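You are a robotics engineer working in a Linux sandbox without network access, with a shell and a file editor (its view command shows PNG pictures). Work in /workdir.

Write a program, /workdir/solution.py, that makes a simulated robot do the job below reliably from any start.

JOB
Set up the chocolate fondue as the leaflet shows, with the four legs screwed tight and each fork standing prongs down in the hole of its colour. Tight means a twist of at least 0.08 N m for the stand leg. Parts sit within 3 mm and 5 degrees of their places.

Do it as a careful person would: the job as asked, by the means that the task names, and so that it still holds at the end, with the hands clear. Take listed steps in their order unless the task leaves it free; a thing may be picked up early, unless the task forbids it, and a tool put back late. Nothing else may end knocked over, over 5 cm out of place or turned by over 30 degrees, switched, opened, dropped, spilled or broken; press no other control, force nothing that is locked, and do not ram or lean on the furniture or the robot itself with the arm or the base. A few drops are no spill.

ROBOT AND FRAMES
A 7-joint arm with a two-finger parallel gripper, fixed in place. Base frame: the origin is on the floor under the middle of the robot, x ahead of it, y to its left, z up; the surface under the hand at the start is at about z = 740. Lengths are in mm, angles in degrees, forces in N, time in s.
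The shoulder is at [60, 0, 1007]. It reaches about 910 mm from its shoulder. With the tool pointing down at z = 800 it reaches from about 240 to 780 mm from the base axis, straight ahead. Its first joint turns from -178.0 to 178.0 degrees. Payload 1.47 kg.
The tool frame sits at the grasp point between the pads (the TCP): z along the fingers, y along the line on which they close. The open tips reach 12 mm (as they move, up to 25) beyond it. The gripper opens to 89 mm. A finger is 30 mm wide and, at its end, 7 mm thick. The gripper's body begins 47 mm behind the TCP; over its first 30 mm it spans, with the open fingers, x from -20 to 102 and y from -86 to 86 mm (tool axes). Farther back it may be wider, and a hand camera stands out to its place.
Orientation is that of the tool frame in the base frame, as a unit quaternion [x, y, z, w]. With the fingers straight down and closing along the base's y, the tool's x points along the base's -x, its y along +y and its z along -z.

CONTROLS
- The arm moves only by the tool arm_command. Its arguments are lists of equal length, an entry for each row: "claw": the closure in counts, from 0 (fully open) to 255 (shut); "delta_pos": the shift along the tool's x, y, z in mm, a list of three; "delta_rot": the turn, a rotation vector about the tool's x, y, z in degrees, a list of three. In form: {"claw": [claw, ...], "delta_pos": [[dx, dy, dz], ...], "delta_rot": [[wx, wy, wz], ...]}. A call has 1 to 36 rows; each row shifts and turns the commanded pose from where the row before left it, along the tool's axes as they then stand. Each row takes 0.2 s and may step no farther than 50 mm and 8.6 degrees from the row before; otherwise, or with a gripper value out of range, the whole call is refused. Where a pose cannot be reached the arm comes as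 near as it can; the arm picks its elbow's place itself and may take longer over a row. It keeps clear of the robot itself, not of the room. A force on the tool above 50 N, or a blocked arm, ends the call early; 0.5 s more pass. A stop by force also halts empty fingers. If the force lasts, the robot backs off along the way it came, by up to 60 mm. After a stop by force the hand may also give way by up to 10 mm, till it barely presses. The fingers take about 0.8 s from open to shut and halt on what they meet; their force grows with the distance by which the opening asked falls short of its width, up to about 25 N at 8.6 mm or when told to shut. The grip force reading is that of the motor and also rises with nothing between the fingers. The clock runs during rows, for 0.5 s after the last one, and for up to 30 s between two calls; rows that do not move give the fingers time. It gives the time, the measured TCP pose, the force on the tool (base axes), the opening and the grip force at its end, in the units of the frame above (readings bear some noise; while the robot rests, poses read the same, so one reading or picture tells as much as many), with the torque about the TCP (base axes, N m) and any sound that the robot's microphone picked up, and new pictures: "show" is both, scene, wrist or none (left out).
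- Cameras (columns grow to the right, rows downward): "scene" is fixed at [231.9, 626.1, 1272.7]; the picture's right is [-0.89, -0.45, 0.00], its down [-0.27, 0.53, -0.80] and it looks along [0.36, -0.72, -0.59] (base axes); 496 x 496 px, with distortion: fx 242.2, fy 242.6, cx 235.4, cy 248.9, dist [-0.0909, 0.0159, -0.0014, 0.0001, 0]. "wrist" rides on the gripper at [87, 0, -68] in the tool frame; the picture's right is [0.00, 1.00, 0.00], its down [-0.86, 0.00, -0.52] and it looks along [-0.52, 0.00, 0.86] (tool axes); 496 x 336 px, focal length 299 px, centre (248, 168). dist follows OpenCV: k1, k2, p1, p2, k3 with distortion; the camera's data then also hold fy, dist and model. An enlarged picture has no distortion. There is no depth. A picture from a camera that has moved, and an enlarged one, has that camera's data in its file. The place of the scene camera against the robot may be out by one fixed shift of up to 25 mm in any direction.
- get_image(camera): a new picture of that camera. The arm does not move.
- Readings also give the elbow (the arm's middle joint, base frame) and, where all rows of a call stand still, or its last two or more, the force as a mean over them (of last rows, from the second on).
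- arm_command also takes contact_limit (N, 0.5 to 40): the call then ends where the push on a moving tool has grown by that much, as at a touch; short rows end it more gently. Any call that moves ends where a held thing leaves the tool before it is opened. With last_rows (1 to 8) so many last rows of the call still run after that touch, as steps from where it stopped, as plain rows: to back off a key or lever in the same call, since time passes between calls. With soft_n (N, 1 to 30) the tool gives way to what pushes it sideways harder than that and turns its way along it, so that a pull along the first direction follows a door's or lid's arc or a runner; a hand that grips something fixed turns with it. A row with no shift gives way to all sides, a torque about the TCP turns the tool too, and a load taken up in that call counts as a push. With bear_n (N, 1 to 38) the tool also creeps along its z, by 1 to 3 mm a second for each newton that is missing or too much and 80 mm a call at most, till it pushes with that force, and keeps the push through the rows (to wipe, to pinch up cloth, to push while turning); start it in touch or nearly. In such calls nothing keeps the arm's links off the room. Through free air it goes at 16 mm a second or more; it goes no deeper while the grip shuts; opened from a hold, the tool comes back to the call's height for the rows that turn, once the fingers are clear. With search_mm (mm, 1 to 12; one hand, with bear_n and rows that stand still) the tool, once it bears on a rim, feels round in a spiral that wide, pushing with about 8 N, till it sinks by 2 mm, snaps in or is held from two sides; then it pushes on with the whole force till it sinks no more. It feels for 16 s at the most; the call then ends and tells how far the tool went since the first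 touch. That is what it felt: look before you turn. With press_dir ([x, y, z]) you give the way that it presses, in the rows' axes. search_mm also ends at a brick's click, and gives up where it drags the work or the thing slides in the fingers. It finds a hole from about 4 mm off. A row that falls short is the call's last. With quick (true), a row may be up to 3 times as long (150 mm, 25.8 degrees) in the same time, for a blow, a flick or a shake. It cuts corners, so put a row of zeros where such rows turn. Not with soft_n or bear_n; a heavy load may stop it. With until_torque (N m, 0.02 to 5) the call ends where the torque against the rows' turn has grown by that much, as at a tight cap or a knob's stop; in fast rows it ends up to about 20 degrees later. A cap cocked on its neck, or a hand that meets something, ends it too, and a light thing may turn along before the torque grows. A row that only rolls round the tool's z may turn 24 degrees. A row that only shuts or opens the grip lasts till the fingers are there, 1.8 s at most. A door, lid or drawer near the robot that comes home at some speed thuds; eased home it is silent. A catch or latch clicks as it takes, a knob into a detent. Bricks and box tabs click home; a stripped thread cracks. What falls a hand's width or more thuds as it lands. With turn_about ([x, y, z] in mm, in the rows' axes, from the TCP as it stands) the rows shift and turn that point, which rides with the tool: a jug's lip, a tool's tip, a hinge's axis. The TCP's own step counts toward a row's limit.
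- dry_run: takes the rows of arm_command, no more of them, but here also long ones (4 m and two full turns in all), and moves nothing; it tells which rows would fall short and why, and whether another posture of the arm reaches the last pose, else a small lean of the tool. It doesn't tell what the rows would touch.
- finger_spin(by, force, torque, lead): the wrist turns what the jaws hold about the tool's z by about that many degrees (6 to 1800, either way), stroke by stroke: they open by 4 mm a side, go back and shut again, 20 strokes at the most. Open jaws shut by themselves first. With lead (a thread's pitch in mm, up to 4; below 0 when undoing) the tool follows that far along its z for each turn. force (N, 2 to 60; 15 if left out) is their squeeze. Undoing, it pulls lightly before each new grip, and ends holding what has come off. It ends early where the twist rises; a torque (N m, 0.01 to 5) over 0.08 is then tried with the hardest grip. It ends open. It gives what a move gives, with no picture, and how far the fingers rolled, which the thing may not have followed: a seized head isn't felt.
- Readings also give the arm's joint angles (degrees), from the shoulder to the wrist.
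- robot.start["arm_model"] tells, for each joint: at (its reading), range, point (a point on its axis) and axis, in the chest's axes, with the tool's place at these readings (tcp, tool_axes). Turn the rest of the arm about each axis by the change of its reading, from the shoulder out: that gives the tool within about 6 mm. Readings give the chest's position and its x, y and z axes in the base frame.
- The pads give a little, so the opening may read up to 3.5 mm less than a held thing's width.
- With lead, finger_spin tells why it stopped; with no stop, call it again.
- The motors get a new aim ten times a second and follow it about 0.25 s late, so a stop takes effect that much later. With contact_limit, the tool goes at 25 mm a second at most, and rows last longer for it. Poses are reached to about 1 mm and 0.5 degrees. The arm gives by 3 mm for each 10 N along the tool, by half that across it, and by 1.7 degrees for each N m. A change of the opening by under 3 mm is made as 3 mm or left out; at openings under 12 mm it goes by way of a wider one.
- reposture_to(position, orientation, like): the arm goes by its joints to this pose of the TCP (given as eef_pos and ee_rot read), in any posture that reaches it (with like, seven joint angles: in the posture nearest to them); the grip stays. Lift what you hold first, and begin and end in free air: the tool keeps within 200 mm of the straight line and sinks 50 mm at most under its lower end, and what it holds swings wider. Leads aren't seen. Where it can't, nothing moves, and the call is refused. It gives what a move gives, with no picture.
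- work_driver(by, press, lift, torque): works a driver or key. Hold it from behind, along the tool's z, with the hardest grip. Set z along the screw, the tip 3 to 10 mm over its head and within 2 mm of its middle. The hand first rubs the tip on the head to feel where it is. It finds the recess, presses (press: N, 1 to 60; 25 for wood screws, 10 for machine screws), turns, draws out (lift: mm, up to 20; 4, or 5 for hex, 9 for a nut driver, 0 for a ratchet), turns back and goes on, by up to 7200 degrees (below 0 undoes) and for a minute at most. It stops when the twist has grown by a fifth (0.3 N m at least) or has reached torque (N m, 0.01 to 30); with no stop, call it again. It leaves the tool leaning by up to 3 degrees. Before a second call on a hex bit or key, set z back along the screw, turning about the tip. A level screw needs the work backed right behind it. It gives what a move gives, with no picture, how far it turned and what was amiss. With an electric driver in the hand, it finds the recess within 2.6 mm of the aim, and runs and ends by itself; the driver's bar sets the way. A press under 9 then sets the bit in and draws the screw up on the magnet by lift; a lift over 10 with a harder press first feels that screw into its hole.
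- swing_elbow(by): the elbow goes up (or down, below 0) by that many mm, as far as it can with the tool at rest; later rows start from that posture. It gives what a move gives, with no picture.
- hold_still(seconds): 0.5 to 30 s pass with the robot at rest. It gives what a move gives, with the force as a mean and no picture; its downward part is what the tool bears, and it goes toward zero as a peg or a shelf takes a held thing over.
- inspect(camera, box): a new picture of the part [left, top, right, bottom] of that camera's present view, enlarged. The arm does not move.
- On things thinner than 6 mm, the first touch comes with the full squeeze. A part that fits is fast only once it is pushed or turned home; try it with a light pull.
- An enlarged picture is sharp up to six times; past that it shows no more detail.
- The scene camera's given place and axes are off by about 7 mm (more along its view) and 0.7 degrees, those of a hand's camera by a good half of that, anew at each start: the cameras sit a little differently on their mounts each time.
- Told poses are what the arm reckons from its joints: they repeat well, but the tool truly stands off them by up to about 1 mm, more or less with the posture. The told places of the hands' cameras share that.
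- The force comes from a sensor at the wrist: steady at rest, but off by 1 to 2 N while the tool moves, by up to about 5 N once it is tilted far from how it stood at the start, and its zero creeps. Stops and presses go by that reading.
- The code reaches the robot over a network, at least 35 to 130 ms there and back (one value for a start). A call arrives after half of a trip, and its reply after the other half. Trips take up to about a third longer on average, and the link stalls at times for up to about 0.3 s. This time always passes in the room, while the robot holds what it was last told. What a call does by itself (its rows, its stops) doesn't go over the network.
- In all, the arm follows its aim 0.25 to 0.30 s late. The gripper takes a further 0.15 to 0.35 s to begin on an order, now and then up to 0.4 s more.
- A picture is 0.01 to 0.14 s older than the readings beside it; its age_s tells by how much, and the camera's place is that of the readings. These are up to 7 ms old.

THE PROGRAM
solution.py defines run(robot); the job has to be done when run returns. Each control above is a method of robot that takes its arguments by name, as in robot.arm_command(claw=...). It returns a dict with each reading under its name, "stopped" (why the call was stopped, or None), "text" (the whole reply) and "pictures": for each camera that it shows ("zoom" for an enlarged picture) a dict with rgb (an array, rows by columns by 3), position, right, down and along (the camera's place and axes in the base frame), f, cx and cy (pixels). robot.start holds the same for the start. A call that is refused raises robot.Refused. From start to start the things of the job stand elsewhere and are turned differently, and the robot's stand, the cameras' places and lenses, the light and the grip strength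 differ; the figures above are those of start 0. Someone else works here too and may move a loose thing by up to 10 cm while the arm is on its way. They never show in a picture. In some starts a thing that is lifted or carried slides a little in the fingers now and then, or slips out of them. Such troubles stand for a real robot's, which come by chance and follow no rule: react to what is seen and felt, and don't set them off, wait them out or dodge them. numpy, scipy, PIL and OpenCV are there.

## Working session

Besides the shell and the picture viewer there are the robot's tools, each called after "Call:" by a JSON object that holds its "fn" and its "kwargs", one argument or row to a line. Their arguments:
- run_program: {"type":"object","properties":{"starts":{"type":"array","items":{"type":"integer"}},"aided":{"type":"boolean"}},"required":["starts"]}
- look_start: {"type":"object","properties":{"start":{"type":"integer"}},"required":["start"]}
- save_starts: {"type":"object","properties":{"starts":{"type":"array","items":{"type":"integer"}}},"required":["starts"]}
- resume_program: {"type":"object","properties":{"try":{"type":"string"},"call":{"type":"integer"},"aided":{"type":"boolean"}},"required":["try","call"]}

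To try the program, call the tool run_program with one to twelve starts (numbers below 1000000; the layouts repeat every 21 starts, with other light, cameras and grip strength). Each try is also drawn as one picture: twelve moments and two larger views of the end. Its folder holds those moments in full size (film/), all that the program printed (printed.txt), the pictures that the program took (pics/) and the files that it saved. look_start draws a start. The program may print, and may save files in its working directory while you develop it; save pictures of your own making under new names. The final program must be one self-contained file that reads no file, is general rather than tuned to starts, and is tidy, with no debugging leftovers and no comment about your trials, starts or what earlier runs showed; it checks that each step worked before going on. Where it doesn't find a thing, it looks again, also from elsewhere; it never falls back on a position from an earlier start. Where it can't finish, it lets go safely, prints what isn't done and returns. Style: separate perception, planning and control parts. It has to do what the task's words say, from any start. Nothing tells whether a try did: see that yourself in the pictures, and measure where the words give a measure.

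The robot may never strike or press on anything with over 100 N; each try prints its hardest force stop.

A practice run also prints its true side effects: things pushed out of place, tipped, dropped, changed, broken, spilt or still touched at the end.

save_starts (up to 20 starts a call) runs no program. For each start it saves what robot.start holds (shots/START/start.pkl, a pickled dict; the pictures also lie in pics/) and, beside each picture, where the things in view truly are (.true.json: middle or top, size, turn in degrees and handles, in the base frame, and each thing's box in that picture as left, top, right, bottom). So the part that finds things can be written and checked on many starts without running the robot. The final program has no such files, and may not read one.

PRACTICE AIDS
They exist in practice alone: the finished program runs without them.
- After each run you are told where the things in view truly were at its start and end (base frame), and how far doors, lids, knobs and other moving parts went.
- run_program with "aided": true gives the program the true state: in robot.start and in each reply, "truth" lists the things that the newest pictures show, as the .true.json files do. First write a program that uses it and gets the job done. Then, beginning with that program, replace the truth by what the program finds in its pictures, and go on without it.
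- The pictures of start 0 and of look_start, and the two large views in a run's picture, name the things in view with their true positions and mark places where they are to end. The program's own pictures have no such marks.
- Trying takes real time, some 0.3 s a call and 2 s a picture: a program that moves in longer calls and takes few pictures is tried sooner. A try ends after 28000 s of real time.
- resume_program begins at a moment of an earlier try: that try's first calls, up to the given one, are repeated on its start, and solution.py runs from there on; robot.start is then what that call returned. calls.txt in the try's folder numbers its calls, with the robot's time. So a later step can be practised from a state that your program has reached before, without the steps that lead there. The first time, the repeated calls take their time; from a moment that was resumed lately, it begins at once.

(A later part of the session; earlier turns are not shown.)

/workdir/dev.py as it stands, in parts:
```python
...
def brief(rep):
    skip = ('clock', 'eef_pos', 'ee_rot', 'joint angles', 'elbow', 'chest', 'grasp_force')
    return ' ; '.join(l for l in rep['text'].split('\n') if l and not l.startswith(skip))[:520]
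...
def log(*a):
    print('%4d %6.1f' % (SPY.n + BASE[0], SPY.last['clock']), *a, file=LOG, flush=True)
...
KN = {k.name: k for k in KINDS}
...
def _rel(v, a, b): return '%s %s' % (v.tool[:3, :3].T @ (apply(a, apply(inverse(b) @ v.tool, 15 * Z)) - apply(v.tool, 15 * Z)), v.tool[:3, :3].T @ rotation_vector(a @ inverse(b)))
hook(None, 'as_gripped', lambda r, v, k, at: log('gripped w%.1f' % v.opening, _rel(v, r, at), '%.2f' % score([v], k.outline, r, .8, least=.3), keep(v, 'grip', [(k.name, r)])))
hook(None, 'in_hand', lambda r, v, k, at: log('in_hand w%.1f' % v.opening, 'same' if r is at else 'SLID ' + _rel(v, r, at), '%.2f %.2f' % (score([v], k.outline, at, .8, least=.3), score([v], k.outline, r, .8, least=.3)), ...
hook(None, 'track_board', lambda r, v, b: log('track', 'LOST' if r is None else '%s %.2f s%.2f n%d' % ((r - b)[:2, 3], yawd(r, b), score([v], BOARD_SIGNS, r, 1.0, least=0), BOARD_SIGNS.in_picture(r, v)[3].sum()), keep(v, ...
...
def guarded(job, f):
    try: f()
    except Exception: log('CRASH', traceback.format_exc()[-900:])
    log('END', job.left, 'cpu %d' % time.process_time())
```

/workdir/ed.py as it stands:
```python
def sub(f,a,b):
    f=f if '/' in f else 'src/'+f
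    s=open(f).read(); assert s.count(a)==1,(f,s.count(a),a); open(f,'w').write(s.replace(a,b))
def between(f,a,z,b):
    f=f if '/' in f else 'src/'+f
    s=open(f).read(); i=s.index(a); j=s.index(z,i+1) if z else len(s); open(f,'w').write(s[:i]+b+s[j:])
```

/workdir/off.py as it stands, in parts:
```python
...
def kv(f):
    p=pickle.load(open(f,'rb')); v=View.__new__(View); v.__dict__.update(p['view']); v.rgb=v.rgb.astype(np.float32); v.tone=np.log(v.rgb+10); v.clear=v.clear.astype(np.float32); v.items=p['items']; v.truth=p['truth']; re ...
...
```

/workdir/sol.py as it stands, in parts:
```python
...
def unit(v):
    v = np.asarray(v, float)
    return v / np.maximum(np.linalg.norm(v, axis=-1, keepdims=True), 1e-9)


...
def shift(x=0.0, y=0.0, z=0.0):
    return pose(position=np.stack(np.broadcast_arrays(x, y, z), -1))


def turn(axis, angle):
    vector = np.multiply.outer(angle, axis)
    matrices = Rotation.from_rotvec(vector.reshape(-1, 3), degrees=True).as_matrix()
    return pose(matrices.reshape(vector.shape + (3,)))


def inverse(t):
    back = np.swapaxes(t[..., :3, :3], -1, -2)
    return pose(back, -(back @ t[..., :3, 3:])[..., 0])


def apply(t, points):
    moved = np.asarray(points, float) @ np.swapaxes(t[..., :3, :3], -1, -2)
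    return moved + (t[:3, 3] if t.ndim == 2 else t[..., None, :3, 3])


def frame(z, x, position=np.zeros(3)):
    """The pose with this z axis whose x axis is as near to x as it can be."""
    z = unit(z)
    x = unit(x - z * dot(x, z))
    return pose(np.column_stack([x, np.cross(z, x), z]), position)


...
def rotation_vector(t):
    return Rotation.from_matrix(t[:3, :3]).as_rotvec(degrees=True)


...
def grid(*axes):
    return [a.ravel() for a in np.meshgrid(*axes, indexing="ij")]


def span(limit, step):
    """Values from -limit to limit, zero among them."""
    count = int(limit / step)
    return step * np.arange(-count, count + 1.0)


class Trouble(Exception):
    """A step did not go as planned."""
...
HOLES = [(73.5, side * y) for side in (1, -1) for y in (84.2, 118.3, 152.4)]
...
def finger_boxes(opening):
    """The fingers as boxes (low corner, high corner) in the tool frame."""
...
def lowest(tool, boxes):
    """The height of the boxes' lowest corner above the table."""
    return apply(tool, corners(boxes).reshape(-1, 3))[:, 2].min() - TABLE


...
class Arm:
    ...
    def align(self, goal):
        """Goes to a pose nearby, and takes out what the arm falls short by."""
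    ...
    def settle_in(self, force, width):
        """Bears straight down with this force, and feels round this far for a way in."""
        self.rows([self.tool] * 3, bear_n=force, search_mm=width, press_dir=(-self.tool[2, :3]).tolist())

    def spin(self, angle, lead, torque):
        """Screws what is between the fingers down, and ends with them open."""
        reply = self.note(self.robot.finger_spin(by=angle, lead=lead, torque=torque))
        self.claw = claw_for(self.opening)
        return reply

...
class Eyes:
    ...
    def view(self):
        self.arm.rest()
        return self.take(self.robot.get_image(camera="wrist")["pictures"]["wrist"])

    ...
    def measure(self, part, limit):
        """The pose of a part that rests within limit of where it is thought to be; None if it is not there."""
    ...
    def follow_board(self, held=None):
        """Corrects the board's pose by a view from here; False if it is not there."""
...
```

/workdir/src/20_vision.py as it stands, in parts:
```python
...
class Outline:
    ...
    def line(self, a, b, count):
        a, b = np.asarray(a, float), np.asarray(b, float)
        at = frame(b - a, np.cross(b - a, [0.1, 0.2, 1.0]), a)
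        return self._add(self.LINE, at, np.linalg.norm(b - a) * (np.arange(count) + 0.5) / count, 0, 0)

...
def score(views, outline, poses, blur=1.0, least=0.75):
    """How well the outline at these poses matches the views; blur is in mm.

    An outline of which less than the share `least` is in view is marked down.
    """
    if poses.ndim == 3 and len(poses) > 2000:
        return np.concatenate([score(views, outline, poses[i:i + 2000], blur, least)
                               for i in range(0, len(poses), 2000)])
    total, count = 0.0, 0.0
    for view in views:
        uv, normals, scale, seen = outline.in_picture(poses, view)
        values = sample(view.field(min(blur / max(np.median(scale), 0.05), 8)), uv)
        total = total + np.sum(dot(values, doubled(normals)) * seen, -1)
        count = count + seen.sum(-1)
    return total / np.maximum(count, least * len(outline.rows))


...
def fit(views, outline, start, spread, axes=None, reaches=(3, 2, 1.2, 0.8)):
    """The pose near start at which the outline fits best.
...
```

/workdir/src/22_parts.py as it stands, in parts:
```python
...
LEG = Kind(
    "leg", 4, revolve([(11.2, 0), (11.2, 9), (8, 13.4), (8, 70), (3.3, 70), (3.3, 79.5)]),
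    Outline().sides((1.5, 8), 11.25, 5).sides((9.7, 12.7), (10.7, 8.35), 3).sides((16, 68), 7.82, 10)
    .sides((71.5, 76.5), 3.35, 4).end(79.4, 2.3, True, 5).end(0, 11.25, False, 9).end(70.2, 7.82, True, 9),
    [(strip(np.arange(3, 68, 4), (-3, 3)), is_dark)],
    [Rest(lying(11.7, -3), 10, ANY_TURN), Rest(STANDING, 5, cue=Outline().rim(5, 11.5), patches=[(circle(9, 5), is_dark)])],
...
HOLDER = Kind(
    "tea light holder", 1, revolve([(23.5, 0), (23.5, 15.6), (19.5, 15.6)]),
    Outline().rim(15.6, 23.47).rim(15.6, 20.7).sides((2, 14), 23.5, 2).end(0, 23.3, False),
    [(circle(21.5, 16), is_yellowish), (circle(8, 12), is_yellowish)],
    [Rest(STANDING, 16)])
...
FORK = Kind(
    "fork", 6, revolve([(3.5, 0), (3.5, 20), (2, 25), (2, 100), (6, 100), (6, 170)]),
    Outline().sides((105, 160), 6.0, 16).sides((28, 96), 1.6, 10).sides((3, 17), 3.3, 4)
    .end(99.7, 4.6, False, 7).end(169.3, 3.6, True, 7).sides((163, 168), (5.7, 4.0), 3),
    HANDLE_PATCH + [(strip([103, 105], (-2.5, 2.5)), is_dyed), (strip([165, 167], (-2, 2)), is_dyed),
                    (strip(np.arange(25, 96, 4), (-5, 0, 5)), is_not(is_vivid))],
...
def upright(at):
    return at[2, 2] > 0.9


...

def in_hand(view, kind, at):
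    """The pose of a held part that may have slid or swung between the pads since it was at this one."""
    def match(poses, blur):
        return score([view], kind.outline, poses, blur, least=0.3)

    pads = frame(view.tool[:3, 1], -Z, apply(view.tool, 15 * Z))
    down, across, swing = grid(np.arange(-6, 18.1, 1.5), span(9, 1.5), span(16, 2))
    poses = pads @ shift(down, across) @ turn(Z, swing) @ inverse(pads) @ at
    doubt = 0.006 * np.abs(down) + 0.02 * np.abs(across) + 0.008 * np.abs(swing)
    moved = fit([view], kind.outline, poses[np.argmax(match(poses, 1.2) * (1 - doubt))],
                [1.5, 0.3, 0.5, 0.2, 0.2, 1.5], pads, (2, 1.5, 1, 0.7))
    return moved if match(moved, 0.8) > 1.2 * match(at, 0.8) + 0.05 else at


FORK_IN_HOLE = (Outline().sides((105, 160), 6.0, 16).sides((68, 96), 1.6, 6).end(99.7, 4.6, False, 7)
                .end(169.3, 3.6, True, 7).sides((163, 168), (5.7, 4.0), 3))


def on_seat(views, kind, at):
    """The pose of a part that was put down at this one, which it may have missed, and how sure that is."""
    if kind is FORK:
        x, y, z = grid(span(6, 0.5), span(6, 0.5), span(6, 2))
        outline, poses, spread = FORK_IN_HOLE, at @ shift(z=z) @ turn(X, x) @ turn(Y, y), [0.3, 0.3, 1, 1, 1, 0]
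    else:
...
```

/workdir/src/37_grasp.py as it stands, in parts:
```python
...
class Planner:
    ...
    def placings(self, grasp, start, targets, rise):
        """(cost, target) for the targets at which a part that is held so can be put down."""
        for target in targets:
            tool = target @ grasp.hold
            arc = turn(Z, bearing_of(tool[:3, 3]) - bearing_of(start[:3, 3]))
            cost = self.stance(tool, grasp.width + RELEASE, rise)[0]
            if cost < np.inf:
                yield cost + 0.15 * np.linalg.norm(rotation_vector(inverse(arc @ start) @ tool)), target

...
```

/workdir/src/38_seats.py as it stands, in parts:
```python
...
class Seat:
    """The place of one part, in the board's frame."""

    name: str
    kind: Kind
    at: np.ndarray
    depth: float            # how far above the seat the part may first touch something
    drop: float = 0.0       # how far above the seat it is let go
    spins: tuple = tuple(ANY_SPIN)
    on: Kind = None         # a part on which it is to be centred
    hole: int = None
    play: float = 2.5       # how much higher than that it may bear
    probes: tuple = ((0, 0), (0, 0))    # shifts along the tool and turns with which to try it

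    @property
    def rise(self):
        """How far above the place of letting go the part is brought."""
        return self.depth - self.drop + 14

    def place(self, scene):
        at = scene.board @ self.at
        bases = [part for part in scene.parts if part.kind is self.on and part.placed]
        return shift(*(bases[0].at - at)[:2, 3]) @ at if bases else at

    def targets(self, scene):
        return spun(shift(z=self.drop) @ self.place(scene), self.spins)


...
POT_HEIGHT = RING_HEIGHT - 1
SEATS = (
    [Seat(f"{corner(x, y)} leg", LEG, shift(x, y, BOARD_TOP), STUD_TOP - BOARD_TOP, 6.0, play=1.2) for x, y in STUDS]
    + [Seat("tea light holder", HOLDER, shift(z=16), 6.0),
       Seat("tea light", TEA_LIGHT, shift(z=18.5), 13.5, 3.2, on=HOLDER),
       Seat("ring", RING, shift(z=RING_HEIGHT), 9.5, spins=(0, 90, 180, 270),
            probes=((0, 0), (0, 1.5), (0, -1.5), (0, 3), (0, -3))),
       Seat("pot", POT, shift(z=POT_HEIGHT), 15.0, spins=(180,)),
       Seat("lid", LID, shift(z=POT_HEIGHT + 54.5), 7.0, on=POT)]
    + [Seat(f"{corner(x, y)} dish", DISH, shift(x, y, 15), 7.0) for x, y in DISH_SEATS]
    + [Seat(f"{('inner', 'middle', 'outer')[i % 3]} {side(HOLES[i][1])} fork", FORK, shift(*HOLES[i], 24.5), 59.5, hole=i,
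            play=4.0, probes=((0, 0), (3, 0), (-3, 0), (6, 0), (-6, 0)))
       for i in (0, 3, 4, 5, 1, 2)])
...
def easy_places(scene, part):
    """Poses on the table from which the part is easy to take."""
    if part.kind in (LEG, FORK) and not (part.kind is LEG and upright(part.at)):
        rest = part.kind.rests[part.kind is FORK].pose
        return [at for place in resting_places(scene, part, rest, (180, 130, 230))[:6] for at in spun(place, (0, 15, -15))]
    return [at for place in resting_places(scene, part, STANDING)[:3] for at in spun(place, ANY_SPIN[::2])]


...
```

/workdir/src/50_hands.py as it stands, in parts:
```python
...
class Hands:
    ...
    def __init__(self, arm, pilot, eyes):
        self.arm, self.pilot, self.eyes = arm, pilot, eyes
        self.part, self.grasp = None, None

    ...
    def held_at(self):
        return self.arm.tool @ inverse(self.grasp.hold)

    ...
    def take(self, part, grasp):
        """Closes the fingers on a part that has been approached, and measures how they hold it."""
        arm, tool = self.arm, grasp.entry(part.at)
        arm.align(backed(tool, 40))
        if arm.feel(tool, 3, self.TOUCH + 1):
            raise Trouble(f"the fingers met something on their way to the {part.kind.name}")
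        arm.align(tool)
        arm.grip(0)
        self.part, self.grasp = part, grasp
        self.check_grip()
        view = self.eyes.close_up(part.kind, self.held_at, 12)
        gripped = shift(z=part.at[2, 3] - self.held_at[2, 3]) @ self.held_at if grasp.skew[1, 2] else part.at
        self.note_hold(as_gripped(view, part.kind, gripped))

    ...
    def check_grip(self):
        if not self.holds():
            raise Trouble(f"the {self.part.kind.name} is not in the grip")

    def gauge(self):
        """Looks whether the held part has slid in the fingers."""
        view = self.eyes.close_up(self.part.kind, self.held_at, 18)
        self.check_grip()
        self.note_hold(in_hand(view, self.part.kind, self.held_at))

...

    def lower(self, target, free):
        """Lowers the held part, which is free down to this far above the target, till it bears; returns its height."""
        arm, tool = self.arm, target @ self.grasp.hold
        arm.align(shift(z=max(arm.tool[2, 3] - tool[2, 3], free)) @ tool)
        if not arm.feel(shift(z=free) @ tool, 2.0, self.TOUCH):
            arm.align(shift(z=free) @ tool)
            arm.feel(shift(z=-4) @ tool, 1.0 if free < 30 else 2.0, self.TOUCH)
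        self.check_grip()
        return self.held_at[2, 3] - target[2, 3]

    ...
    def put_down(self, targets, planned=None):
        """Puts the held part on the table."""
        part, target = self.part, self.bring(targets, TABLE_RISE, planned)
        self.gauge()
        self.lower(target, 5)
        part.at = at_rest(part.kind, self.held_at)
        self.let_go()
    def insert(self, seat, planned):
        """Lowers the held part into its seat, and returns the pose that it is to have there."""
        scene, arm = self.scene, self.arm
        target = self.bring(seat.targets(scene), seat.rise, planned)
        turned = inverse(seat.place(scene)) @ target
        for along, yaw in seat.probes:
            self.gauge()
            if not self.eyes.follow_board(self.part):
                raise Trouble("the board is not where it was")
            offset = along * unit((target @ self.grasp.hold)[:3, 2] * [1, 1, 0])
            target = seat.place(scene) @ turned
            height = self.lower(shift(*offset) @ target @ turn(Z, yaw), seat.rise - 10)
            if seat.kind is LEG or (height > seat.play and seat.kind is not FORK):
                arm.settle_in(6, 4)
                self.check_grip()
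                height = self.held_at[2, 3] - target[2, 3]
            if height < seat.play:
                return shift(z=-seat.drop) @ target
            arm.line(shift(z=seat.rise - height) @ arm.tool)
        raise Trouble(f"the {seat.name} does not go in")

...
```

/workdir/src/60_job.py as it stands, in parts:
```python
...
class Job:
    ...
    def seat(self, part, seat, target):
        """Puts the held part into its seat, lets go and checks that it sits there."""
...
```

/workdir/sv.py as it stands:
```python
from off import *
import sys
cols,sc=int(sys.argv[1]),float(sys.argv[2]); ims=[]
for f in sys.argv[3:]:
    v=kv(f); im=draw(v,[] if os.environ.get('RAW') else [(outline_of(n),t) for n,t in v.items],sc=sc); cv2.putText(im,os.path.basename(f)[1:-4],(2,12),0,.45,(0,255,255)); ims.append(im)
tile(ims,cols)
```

```bash
cd /workdir; cat > lg.sh <<'E'
#!/bin/bash
for d in "$@"; do echo "== $d"; sed -n '/board \[/,$p' runs/$d/log.txt | grep -v "${X:-reposture True\|above\|measure.* ok}" | sed 's/  */ /g; s/\[ /[/g' | cut -c1-${W:-260}; done
E
W=420 ./lg.sh 015_start10;  ./lg.sh 015_start1 015_start2
```

```text
== 015_start10
 70 142.6 board [498.4 399.7 739.9 0. 0. 45.1] mount [-0.9 -4. -3.2 0.2 -0. -0.6] []
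 71 143.6 STATE ==== back left leg
 77 146.4 plan leg c3 w16 h46 ln90 sk0 cam+0 tilt0 END [4. 45. -1. 65. 1. 70. 3.] cpu 42
 93 166.7 gripped w15.6 [-0.3 0.1 0. ] [0. 0. 0.] 0.53 v010
 96 174.6 in_hand w15.6 same 0.49 0.49 v011 
 97 174.6 track [-0.3 -0.4] -0.01 s0.55 n289 v012
 100 179.9 lowered -1.7 touch [37. 40. 12. 83. -9. 59. 6.]
 101 184.7 > arm_command {'bear_n': 6, 'search_mm': 4} | wrist_force: [0.4, 0.4, 0.1] ; mean force: [-0.36, -0.42, 4.63] ; ft_torque: [-0.03, -0.02, 0.0] ; gripper_width: 15.6 ; joints allow a turn about the tool's z of: [190.0, -200.0] ; the tool went since the first touch: [-1.4, -1.5, 0.0] ; stopped in row 3: it sank and bears again, or is held from two sides; the commanded pose is now the measured one
 101 184.7 settled [-1.4 -1.4 -0.1]
 102 246.1 > finger_spin {'by': 1800, 'lead': 1.0, 'torque': 0.16} | wrist_force: [-0.2, 0.0, 0.1] ; mean force: [-0.24, 0.15, 0.11] ; ft_torque: [0.0, -0.04, 0.02] ; gripper_width: 25.2 ; fingers rolled: 1070.0 ; strokes: 7
 102 246.1 spun [-0.4 -0.3 -3.9] [60. 40. -18. 85. 13. 57. 164.]
 108 256.2 track [-0.7 -1. ] 0.43 s0.61 n503 v013
 109 256.2 on_seat leg [-0. 0.1 0.8] [-0.4 0. 0. ] 0.56 ['v014', 'v015'] 
 109 256.2 END {'back right leg': 'not begun', 'front left leg': 'not begun', 'front right leg': 'not begun', 'tea light holder': 'not begun', 'tea light': 'not begun', 'ring': 'not begun', 'pot': 'not begun', 'lid': 'not begun', 'back left dish': 'not begun', 'back right dish': 'not begun', 'front left dish': 'not begun', 'front right dish': 'not begun', 'inner left fork': 'not begun', 'inner right fork': 'not begun
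== 015_start1
 69 142.1 board [537. 343.2 739.6 0. 0. 44.2] mount [0.9 0.3 3.2 0.7 -0.5 -0.1] []
 70 143.0 STATE ==== tea light holder
 73 148.7 plan tea light holder c41 w47 h8 ln82 sk0 cam-1 tilt7 END [32. -5. -1. 144. -3. 49. -12.] cpu 42
 86 166.2 gripped w45.5 [-0.6 0.4 0.1] [0. 0. 0.] 0.75 v008
 89 171.3 in_hand w45.5 same 0.67 0.67 v009 
 90 171.3 track [0.6 0. ] -0.00 s0.64 n127 v010
 93 177.6 lowered 0.5 touch [37. 41. -1. 87. -1. 60. -8.]
 100 185.3 track [-0.6 0.1] 0.02 s0.56 n458 v011
 101 185.3 on_seat tea light holder [0.9 -0.2 0.3] [-0. -0.1 0. ] 0.67 ['v012', 'v013'] T[holder [1. -0.3 0.6] y66.0 t0]
 102 186.6 STATE ==== tea light
 105 190.4 plan tea light c41 w38 h12 ln82 sk0 cam-1 tilt7 END [48. -9. -0. 147. 3. 50. 16.] cpu 44
 121 210.6 gripped w37.6 [-0.3 1. 0. ] [0. 0. 0.] 0.78 v016
 124 216.2 in_hand w37.6 same 0.62 0.62 v017 
 125 216.2 track [0.6 0.2] -0.00 s0.62 n146 v018
 133 228.4 lowered 1.8 touch [33. 40. 3. 86. -2. 61. 8.]
 140 235.9 track [-0.6 -0.2] -0.01 s0.57 n470 v019
 141 235.9 on_seat tea light [0. 0.3 4. ] [-0.3 -0. 0. ] 0.74 ['v020', 'v021'] T[holder [0. 1. -3.1] y66.0 t0] T[light [1. 1. 4.9] y145.0 t0]
 141 235.9 TROUBLE the tea light does not sit right | ['fill', 'install', 'seat'] [504.9 321.3 1007.2] w47.5
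 147 239.1 plan tea light c48 w38 h12 ln82 sk0 cam-1 tilt7 END [35. 37. 0. 79. 1. 71. 6.] cpu 46
 163 258.7 gripped w37.6 [-1. 0.1 0.1] [-0. 0. -0.] 0.58 v026
 166 262.2 in_hand w37.6 SLID [-2.5 -0.3 3.5] [0.1 1.9 -0. ] 0.56 0.75 v027 T[holder [2.2 1.9 -27.8] y66.0 t0] T[light [3.2 1.9 4.2] y145.0 t1]
 167 262.2 track [0.8 0.2] -0.01 s0.63 n145 v028
 177 274.8 lowered 7.1 touch [31. 42. 5. 81. -2. 67. 8.]
 178 281.4 > arm_command {'bear_n': 6, 'search_mm': 4} | wrist_force: [-0.3, -0.8, 0.8] ; mean force: [-0.77, -0.79, 5.02] ; ft_torque: [0.01, -0.08, -0.01] ; gripper_width: 37.6 ; joints allow a turn about the tool's z of: [190.0, -200.0] ; the tool went sinc
 178 281.4 settled [-4.3 -0.4 -9.4]
 185 289.1 track [-0.6 -0.2] 0.01 s0.56 n471 v029
 186 289.1 on_seat tea light [-0.1 1.7 3.9] [-0.1 -0.1 -0. ] 0.75 ['v030', 'v031'] T[holder [-0.1 1. -3.1] y65.0 t0] T[light [-0.1 2. 4.9] y145.0 t0]
 186 289.1 TROUBLE the tea light does not sit right | ['fill', 'install', 'seat'] [506. 319.9 1006.9] w47.5
 192 292.3 plan tea light c51 w38 h12 ln82 sk0 cam-1 tilt7 END [35. 37. 0. 79. 1. 71. 6.] cpu 47
 207 311.1 gripped w37.6 [0.8 -1.1 -0.1] [0. 0. 0.] 0.45 v036
 210 314.6 in_hand w37.6 SLID [0. 1.3 0.2] [0. 3.8 -0. ] 0.43 0.64 v037 T[holder [-1.5 1.6 -30.5] y65.0 t0] T[light [-0.5 -0.4 0.5] y146.0 t0]
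 211 314.6 track [0.4 0.2] 0.01 s0.61 n144 v038
 218 325.5 lowered 1.7 touch [30. 44. 7. 80. -4. 68. 8.]
 225 333.2 track [-0.6 -0.2] -0.00 s0.57 n472 v039
 226 333.2 on_seat tea light [-0.6 -0.9 4.1] [-0.1 -0.2 0. ] 0.68 ['v040', 'v041'] T[holder [-0.9 -0. -3.1] y66.0 t0] T[light [0.1 -0. 4.9] y146.0 t0]
 226 333.2 TROUBLE the tea light does not sit right | ['fill', 'install', 'seat'] [506. 320.7 1007. ] w47.5
 229 334.5 STATE ==== back left dish
 233 337.8 plan dish c4 w55 h11 ln90 sk0 cam+0 tilt0 END [38. 1. 4. 138. -0. 41. -4.] cpu 50
 242 352.5 gripped w54.1 [-0.2 0.4 -0. ] [0. 0. 0.] 0.79 v046
 245 357.2 in_hand w54.1 same 0.63 0.63 v047 
 246 357.2 track [0.7 -0.8] 0.03 s0.51 n147 v048
 252 366.5 lowered 1.5 touch [38. 37. 11. 95. -9. 49. 9.]
 259 374.1 track [-0.5 0.9] -0.03 s0.57 n409 v049
 260 374.1 on_seat dish [1.1 -0.5 1.6] [-0.5 -1. -0. ] 0.74 ['v050', 'v051'] T[g dish [0.4 -0.5 1.4] y-171.0 t0]
 261 375.5 STATE ==== back right dish
 264 379.1 plan dish c3 w55 h11 ln90 sk0 cam+0 tilt0 END [53. 2. 1. 136. -0. 42. -6.] cpu 53
 280 400.2 gripped w54.8 [-0.5 -0.4 -0. ] [0. 0. 0.] 0.75 v054
 283 406.4 in_hand w54.8 SLID [-1.5 0.6 2.3] [-0. -1.5 -0. ] 0.44 0.63 v055 T[g dish [1.9 1.4 1.9] y2.0 t0]
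 284 406.4 track [0.5 0.5] 0.01 s0.53 n135 v056
 294 418.8 lowered 3.8 touch [24. 42. 2. 85. -2. 52. -3.]
 295 425.2 > arm_command {'bear_n': 6, 'search_mm': 4} | wrist_force: [0.1, -0.4, -0.4] ; mean force: [-0.94, -0.89, 4.28] ; ft_torque: [0.03, -0.06, 0.01] ; gripper_width: 54.8 ; joints allow a turn about the tool's z of: [200.0, -190.0] ; the tool went since
 295 425.2 settled [-2.6 -1.1 -4.1]
 302 432.9 track [-0.7 -0.6] -0.04 s0.59 n379 v057
 303 432.9 on_seat dish [-1.8 0.1 -0.1] [0.1 0.6 -0. ] 0.80 ['v058', 'v059'] T[g dish [-1. 1.3 1.4] y2.0 t0]
 304 434.2 STATE ==== front left dish
 307 438.8 plan dish c4 w55 h11 ln90 sk0 cam+0 tilt0 END [87. 8. -3. 128. 1. 43. 10.] cpu 56
 325 463.4 gripped w54.1 [-0.3 -0. 0. ] [0. 0. 0.] 0.74 v062
 328 469.4 in_hand w54.1 same 0.52 0.52 v063 
 329 469.4 track [0. 0.] 0.00 s0.38 n30 v064
 332 475.4 lowered 1.2 touch [60. 26. -12. 114. 8. 41. -1.]
 339 483.1 track [0.1 0.1] 0.02 s0.61 n348 v065
 340 483.1 on_seat dish [-0.1 -0.6 0.9] [0.2 -0.3 0. ] 0.77 ['v066', 'v067'] T[g dish [0.8 -0.7 1.4] y100.0 t0]
 341 484.4 STATE ==== front right dish
 345 488.4 plan dish c3 w55 h11 ln90 sk0 cam+0 tilt0 END [68. 14. 3. 120. -1. 46. -3.] cpu 59
 361 510.5 gripped w54.8 [0.2 -0.5 0. ] [0. 0. 0.] 0.74 v071
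 364 517.2 in_hand w54.5 same 0.60 0.60 v072 
 365 517.2 track [0. 0.] 0.00 s0.51 n37 v073
 375 530.0 lowered 1.4 touch [40. 34. -21. 103. 16. 46. -17.]
 382 537.6 track [-0.2 -0.3] -0.02 s0.61 n313 v074
 383 537.6 on_seat dish [0.1 -0.5 0.1] [0.6 0.1 -0. ] 0.80 ['v075', 'v076'] T[g dish [1.5 0.5 1.4] y37.0 t0]
 383 537.6 END {'back left leg': 'not begun', 'back right leg': 'not begun', 'front left leg': 'not begun', 'front right leg': 'not begun', 'tea light': 'the tea light does not sit right', 'ring': 'not begun', 'pot': 'not begun', 'lid': 'not begun', 'inner lef
== 015_start2
 65 132.2 board [653.4 30.1 740.3 0. 0. -0.8] mount [0.3 2.9 -5.8 -0.2 -0.4 0.1] []
 66 133.2 STATE ==== inner left fork
 70 140.2 plan fork c70 w12 h125 ln0 sk0 cam+1 tilt90 END [25. 52. -2. 60. 1. 69. 18.] cpu 45
 86 163.4 gripped w11.5 [0.4 0.9 0. ] [-0. -0. 0.9] 0.59 v008
 89 171.5 in_hand w11.5 SLID [-1. -0.7 0.1] [0. -0.3 -0.2] 0.34 0.63 v009 T[e fork [-0.8 0.3 -0.5] y-140.0 t1]
 90 171.5 track [1.3 1.9] -0.49 s0.62 n222 v010
 97 186.3 lowered -0.8 touch [49. 64. -28. 72. -67. 79. 129.]
 104 195.8 track [-1.8 -2.7] 0.53 s0.59 n487 v011
 105 195.8 on_seat fork [-0.3 0.1 0.1] [-0. -0. -0.] 0.57 ['v012', 'v013'] T[e fork [0.4 1.5 -0.8] y-141.0 t1]
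 106 197.3 STATE ==== inner right fork
 110 201.6 plan fork c81 w12 h125 ln-6 sk0 cam+1 tilt96 END [33. 57. 1. 51. -4. 66. 30.] cpu 49
 123 221.0 gripped w11.5 [-0.2 0.6 -0. ] [-0. -0. 0.4] 0.68 v017
 127 231.0 in_hand w11.5 SLID [0.1 -0.8 -1.4] [0. 1.2 -0.1] 0.36 0.69 v018 T[e fork [-0. 0.3 -1.4] y-138.0 t1]
 128 231.0 track [0. 0.] 0.00 snan n0 v019
 138 248.7 lowered 0.2 touch [66. 85. -72. 98. -38. 37. 129.]
 147 263.2 track [0.2 -0. ] 0.01 s0.57 n465 v020
 148 263.2 on_seat fork [-0. 0.2 -0.2] [1.4 1.9 -0. ] 0.61 ['v021', 'v022'] T[e fork [2.5 -0.1 -0.8] y-138.0 t2]
 149 264.6 STATE ==== middle right fork
 153 268.6 plan fork c78 w12 h125 ln0 sk0 cam+1 tilt90 END [28. 57. -2. 51. 1. 72. 21.] cpu 52
 169 291.2 gripped w11.5 [-0.3 0.6 -0. ] [-0. 0. 0.1] 0.51 v026
 173 302.3 in_hand w11.5 same 0.48 0.48 v027 
 174 302.3 track [-0.2 -1.2] 0.00 s0.43 n168 v028
 184 314.1 lowered 59.8 touch [-33. 48. 4. 84. 88. 88. -132.]
 187 316.2 in_hand w11.5 same 0.44 0.44 v029 
 188 316.2 track [-0.3 -0.3] 0.00 s0.39 n171 v030
 198 328.2 lowered 59.6 touch [-33. 47. 4. 84. 88. 88. -131.]
 201 330.3 in_hand w11.5 same 0.45 0.45 v031 
 202 330.3 track [0.3 -0.4] -0.01 s0.39 n162 v032
 212 342.1 lowered 61.5 touch [-34. 47. 4. 84. 87. 88. -132.]
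 215 344.2 in_hand w11.5 same 0.41 0.41 v033 
 216 344.2 track [-0.3 0.1] 0.00 s0.38 n175 v034
 226 355.9 lowered 61.4 touch [-34. 48. 5. 83. 88. 88. -131.]
 229 358.0 in_hand w11.5 same 0.47 0.47 v035 
 230 358.0 track [1. 0.9] 0.50 s0.44 n166 v036
 238 367.7 lowered 61.2 touch [-34. 48. 5. 82. 86. 89. -131.]
 239 368.7 TROUBLE the middle right fork does not go in | ['fill', 'install', 'seat', 'insert'] [716.4 -106.7 963. ] w11.5
 242 369.8 CRASH ()
 ~^^
 File "solution.py", line 2279, in go
 for s in seats[:1] if LEG in want else seats: job.fill(s)
 ~~~~~~~~^^^
 File "solution.py", line 2231, in g
 r = f(*a, **k)
 File "solution.py", line 2114, in fill
 self.recover(trouble)
 ~~~~~~~~~~~~^^^^^^^^^
 File "solution.py", line 2231, in g
 r = f(*a, **k)
 File "solution.py", line 2162, in recover
 hands.put_down(easy_places(self.scene, part))
 ~~~~~~~~~~~~~~^^^^^^^^^^^^^^^^^^^^^^^^^^^^^^^
 File "solution.py", line 2040, in put_down
 part, target = self.part, self.bring(targets, TABLE_RISE, planned)
 ~~~~~~~~~~^^^^^^^^^^^^^^^^^^^^^^^^^^^^^^
 File "solution.py", line 2020, in bring
 raise Trouble(f"the {self.part.kind.name} can't be put down as it is held")
<run_path>.Trouble: the fork can't be put down as it is held

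 242 369.8 END {'back left leg': 'not begun', 'back right leg': 'not begun', 'front left leg': 'not begun', 'front right leg': 'not begun', 'tea light holder': 'not begun', 'tea light': 'not begun', 'ring': 'not begun', 'pot': 'not begun', 'lid': 'not begun', 
```

```bash
cd /workdir; r=runs/015_start2; ls $r/pics | tail -3; python3 - <<'E'
from off import *
for f in sorted(glob.glob('runs/015_start2/v0[23]*_held.pkl')+glob.glob('runs/015_start2/v0*_trouble.pkl')):
    v=kv(f); at=[t for n,t in v.items if n=='fork']; 
    if 'held' in f: print(f, apply(at[-1],85*Z), at[-1][:3,3], [(t['centre'],t['yaw'],t['tilt'],t['size']) for t in v.truth if 'fork' in t['name'] and t['centre'][2]>880], v.tool[:3,2])
print([t for t in v.truth if 'fork' in t['name']][-1])
E
python3 sv.py 3 1 $r/v026_grip.pkl $r/v027_held.pkl $r/v028_board.pkl $r/v010_board.pkl $r/v021_seat.pkl $r/v022_seat.pkl runs/015_start1/v054_grip.pkl runs/015_start1/v055_held.pkl runs/015_start1/v027_held.pkl
```

```text
273_wrist.png
274_scene.json
274_scene.png
runs/015_start2/v027_held.pkl [724.75 -89.45 923.03] [724.35 -89.13 838.03] [([726.0, -87.0, 921.0], -20.0, 0, [12.0, 12.0, 170.0])] [0.51 0.86 0.  ]
runs/015_start2/v029_held.pkl [725.39 -91.05 923.38] [726.14 -91.05 838.39] [([727.0, -89.0, 921.0], -20.0, 1, [12.0, 12.0, 170.0])] [0.51 0.86 0.01]
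runs/015_start2/v031_held.pkl [726.28 -88.04 923.19] [726.36 -87.59 838.19] [([727.0, -86.0, 921.0], -20.0, 1, [12.0, 12.0, 170.0])] [0.51 0.86 0.01]
runs/015_start2/v033_held.pkl [723.65 -94.68 922.43] [723.68 -95.36 837.44] [([725.0, -92.0, 920.0], -20.0, 1, [12.0, 12.0, 170.0])] [ 0.51  0.86 -0.  ]
runs/015_start2/v035_held.pkl [727.05 -86.62 923.07] [727.02 -86.23 838.07] [([728.0, -84.0, 921.0], -20.0, 1, [12.0, 12.0, 170.0])] [0.51 0.86 0.01]
{'name': 'fondue fork', 'centre': [630.0, 429.0, 764.0], 'size': [12.0, 12.0, 170.0], 'yaw': -84.0, 'tilt': 90, 'foot_top_z': [757.0, 771.0]}
```

View /workdir/v/a.png

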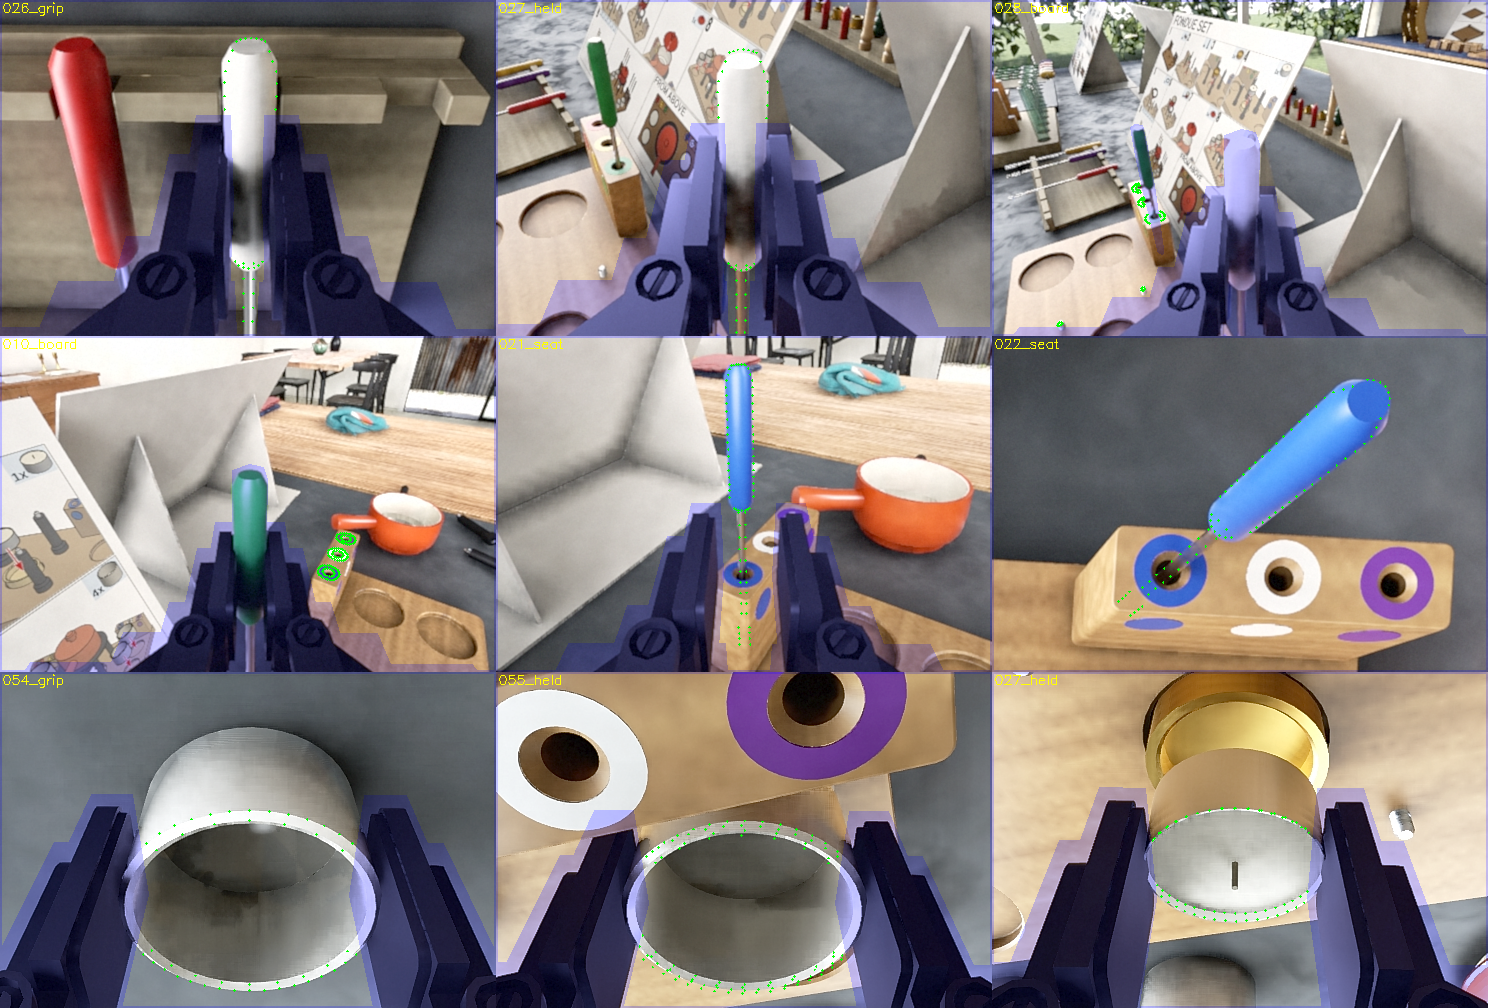

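```bash
cd /workdir; python3 - <<'E'
from ed import *
between('22_parts.py','def in_hand(','FORK_IN_HOLE','''def in_hand(view, kind, at):
    """The pose of a held part that was at this one, and may have slid or swung between the pads since.

    Its distance from the camera shows only faintly, so it is taken to have crept straight down
    unless the picture clearly says otherwise.
    """
    def match(poses, blur):
        return score([view], kind.outline, poses, blur, least=0.3)

    def best(downs, acrosses, swings, spread):
        down, across, swing = grid(downs, acrosses, swings)
        poses = pads @ shift(down, across) @ turn(Z, swing) @ inverse(pads) @ at
        doubt = 0.006 * np.abs(down) + 0.02 * np.abs(across) + 0.008 * np.abs(swing)
        return fit([view], kind.outline, poses[np.argmax(match(poses, 1.2) * (1 - doubt))], spread, pads, (2, 1.5, 1, 0.7))

    pads, rod = frame(view.tool[:3, 1], -Z, apply(view.tool, 15 * Z)), kind in (LEG, FORK)
    crept = best(np.arange(-1, 4.1, 1), [0], [0], [1, 0, 1, 0, 0.3 * rod, 0])
    at = pads @ shift(z=(inverse(pads) @ crept - inverse(pads) @ at)[2, 3] * (not rod)) @ inverse(pads) @ at
    slid = best(np.arange(-6, 18.1, 1.5), span(9, 1.5), span(16, 2), [1, 0.1, 0.5, 0, 0.3 * rod, 1])
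    return slid if match(slid, 0.8) > 1.2 * match(crept, 0.8) + 0.05 else crept


''')
sub('20_vision.py','np.maximum(count, least * len(outline.rows))','np.maximum(count, max(least * len(outline.rows), 1))')
sub('38_seats.py','shift(z=18.5), 13.5, 3.2, on=HOLDER)','shift(z=22.7), 9.0, on=HOLDER)')
sub('38_seats.py','shift(x, y, 15), 7.0)','shift(x, y, 16), 6.0)')
sub('38_seats.py','shift(*HOLES[i], 24.5), 59.5, hole=i,\n            play=4.0, probes=((0, 0), (3, 0), (-3, 0), (6, 0), (-6, 0)))',
  'shift(*HOLES[i], 24), 60.0, hole=i,\n            play=5.0, push=10.0, probes=FORK_PROBES)')
sub('38_seats.py','SEATS = (','''FORK_PROBES = tuple((along, across, 0) for along, across in (
    (0, 0), (-3, 0), (3, 0), (0, 2), (0, -2), (-6, 0), (6, 0), (-3, 2.5), (3, -2.5), (-3, -2.5), (3, 2.5)))
SEATS = (''')
sub('38_seats.py','probes=((0, 0), (0, 1.5), (0, -1.5), (0, 3), (0, -3))','probes=tuple((0, 0, yaw) for yaw in (0, 1.5, -1.5, 3, -3))')
sub('38_seats.py','''    probes: tuple = ((0, 0), (0, 0))    # shifts along the tool and turns with which to try it
''','''    push: float = 5.0       # the force, in N, with which it is lowered
    probes: tuple = ((0, 0, 0), (0, 0, 0))      # tries: shifted along and across the tool, and turned
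''')
sub('38_seats.py','play=1.2','play=1.0')
sub('37_grasp.py','''        for target in targets:
            tool = target @ grasp.hold
''','''        for target in targets:
            tips = lowest(target @ grasp.hold, finger_boxes(grasp.width))
            target = shift(z=np.clip(1 - tips, 0, 8 * (not upright(target)))) @ target
            tool = target @ grasp.hold
''')
sub('50_hands.py','def lower(self, target, free):','def lower(self, target, free, force=TOUCH):')
sub('50_hands.py','1.0 if free < 30 else 2.0, self.TOUCH)','1.0 if free < 30 else 2.0, force)')
between('50_hands.py','        for along, yaw in seat.probes:',None,'''        for along, across, yaw in seat.probes:
            self.gauge()
            if seat.kind is not FORK and not self.eyes.follow_board(self.part):
                raise Trouble("the board is not where it was")
            sideways = unit(arm.tool[:3, 1] * [1, 1, 0])
            offset = along * np.cross(sideways, Z) + across * sideways
            target = seat.place(scene) @ turned
            height = self.lower(shift(*offset) @ target @ turn(Z, yaw), seat.rise - 10, seat.push)
            if height > seat.play and seat.kind is not FORK:
                arm.settle_in(6, 4)
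                self.check_grip()
                height = self.held_at[2, 3] - target[2, 3]
            if height < seat.play:
                return shift(z=-seat.drop) @ target
            arm.line(shift(z=seat.rise - height) @ arm.tool)
        raise Trouble(f"the {seat.name} does not go in")

    def screw_down(self, place):
        """Screws the held leg, which stands on its stud, down till it is tight."""
        arm = self.arm
        arm.spin(360, 1.0, 0.16)
        for _ in range(5):
            arm.align(shift(*(place - arm.tool)[:2, 3]) @ frame(-Z, arm.tool[:3, 0], arm.tool[:3, 3]))
            arm.spin(1800, 1.0, 0.16)
            if arm.stopped:
                return
        raise Trouble("the leg does not get tight")
''')
sub('50_hands.py','self.part, self.grasp = None, None','self.part, self.grasp, self.origin = None, None, None')
sub('50_hands.py','''        self.part, self.grasp = part, grasp
''','''        self.part, self.grasp, self.origin = part, grasp, part.at
''')
sub('60_job.py','hands.put_down(easy_places(self.scene, part))','hands.put_down(easy_places(self.scene, part), hands.origin if part.kind is FORK else None)')
sub('./dev.py',"'same' if r is at else 'SLID ' + _rel(v, r, at)","_rel(v, r, at)")
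sub('./dev.py'," if r is not at else ''))","))")
sub('./dev.py',"log('END', job.left,","log('END', {k: v for k, v in job.left.items() if v != 'not begun'}, len(job.left),")
sub('./dev.py',"skip = ('clock',","skip = ('wrist_force', 'joints allow', 'clock',")
E
python3 build.py; cat > t19.py <<'E'
from off import *
import sys
def rel(v,a,b): return v.tool[:3,:3].T@(apply(a,apply(inverse(b)@v.tool,15*Z))-apply(v.tool,15*Z)), v.tool[:3,:3].T@rotation_vector(a@inverse(b))
for f in sorted(sum([glob.glob('runs/%s/v*_held.pkl'%d) for d in sys.argv[1:]],[])):
    v=kv(f); n,at=v.items[0]; k=KN[n]; a=in_hand(v,k,at); m=apply(a,k.middle)
    T=[np.array(t['centre'])-m for t in v.truth if np.linalg.norm(np.array(t['centre'])-m)<8]
    print(f[5:-9],n[-5:],*rel(v,a,at),'%.2f %.2f'%(score([v],k.outline,at,.8,.3),score([v],k.outline,a,.8,.3)),'err',v.tool[:3,:3].T@T[0] if T else '')
E
python3 t19.py 015_start1 015_start2 015_start10; cat t12.py t13.py
```

```text
015_start1/v009 older [0.02 0.32 0.14] [-0.  0. -0.] 0.67 0.71 err [ 1.63 -1.13  1.23]
015_start1/v017 light [ 0.03 -0.1   0.19] [-0. -0. -0.] 0.62 0.65 err [ 0.27 -0.4  -0.23]
015_start1/v027 light [-2.45 -0.27  3.47] [0.  1.9 0. ] 0.56 0.75 err [ 3.02 -0.17 -4.61]
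015_start1/v037 light [-1.29  2.15  1.53] [-0.    3.52 -0.  ] 0.43 0.72 err [ 0.65 -0.73 -1.76]
015_start1/v047 dish [-0.    0.12  0.19] [ 0.  0. -0.] 0.63 0.60 err [-0.03 -0.12  0.31]
015_start1/v055 dish [0.01 0.55 1.33] [-0.  0.  0.] 0.44 0.64 err [ 0.71 -0.24 -0.92]
015_start1/v063 dish [ 0.    1.05 -0.51] [ 0.  0. -0.] 0.52 0.68 err [0.11 0.03 0.81]
015_start1/v072 dish [0.   0.44 0.72] [-0. -0. -0.] 0.60 0.77 err [ 0.85  0.05 -0.02]
015_start10/v011 leg [0.   0.07 0.52] [ 0.09  0.   -0.  ] 0.49 0.53 err 
015_start2/v009 fork [-0.89 -0.52 -0.  ] [ 0.   -0.   -0.61] 0.34 0.67 err [-0.69  0.1  -0.71]
015_start2/v018 fork [-0.77 -0.85 -0.08] [ 0.03  0.   -0.26] 0.36 0.71 err [-0.55 -0.16 -0.93]
015_start2/v027 fork [-0.73  0.2  -0.  ] [ 0.    0.   -0.09] 0.48 0.51 err [-1.31 -0.43  2.74]
015_start2/v029 fork [-0.45  0.07 -0.  ] [ 0.    0.   -0.09] 0.44 0.45 err [-1.96  0.16  2.58]
015_start2/v031 fork [-0.63  0.17 -0.  ] [ 0.   -0.   -0.09] 0.45 0.46 err [-1.57 -0.69  2.11]
015_start2/v033 fork [-0.52  0.08  0.  ] [-0. -0. -0.] 0.41 0.43 err [-1.9  -0.33  3.  ]
015_start2/v035 fork [-0.53  0.18 -0.  ] [ 0.    0.   -0.14] 0.47 0.49 err [-1.55 -0.81  2.73]
from t11 import *
ims=[]
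for a in sys.argv[1:]:
    i,j=map(int,a.split(':')); S=scene_of(i); p=S.loose(LEG)[j]; d=DS[i]; m,B=cal[d]
    V=[loadv(f,m) for f in sorted(glob.glob(d+'/[sc]?.pkl'))]; c=apply(inverse(B),p.middle)
    x,y=np.meshgrid(c[0]+np.arange(150,-150,-1.),c[1]+np.arange(150,-150,-1.),indexing='ij'); P=apply(B,np.dstack([x,y,0*x+10]))
    v=min([v for v in V if v.sees(v.project(p.middle[None]))[0]],key=lambda v:np.linalg.norm(v.eye[:2]-p.middle[:2]))
    im=(255*(sample(v.rgb,v.project(P))/255)**0.6).astype(np.uint8)[:,:,::-1].copy()
    def px(q): q=apply(inverse(B),q); return (int(150-(q[1]-c[1])),int(150-(q[0]-c[0])))
    for q in S.obstacles(p)[::9]: cv2.circle(im,px(q),0,(0,255,255),-1)
    cv2.arrowedLine(im,px(p.at[:3,3]),px(apply(p.at,80*Z)),(0,255,0),1)
    cv2.line(im,px(p.middle),px(p.middle+60*unit(SHOULDER-p.middle)),(0,0,255),1); cv2.putText(im,a+' %d,%d'%tuple(c[:2]),(2,12),0,.5,(255,255,255))
    PP=Planner(S,p); pk=PP.picks(grasps_for(p)); print(a,len(pk),[int(k[0]) for k in pk[:4]],len(resting_places(S,p,LEG.rests[0].pose,(180,120,240))))
    ims.append(im)
tile(ims,5)
from t11 import *
from collections import Counter
for a in sys.argv[1:]:
    i,j=map(int,a.split(':')); S=scene_of(i); p=S.loose(LEG)[j]; PP=Planner(S,p); G=grasps_for(p); C=Counter(); rows=[]
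    for g in G:
        t=g.entry(p.at); b=hand_boxes(g.opening); q=postures(t)
        if lowest(t,b)<.8: C['low',g.width]+=1; continue
        if not len(q): C['ik',g.width]+=1; continue
        gs=[min(gap(PP.points,backed(t,l),b[k:k+1]) for l in (0,23,46,70)) for k in range(len(b))]
        z=g.hold[:3,2]
        rows.append((min(gs),int(np.argmin(gs)),int(g.cost),'h%d ln%d rl%d sk%d cam%+d'%(apply(g.hold,25*Z)[2],round(-np.degrees(np.arcsin(z[2]))),round(np.degrees(np.arctan2(z[1],z[0]))),rotation_vector(g.skew)[0],np.sign(g.hold[2,0])),q[:,3].max().round(),any(arm_is_clear(PP.points[::7],x) for x in q[::5]),gap(apply(p.at,LEG.surface),t,b).round(1)))
    print(a,len(G),C,len(rows),apply(inverse(S.board),p.middle))
    for r in sorted(rows,key=lambda r:-r[0])[:6]: print('  ',*r)
```

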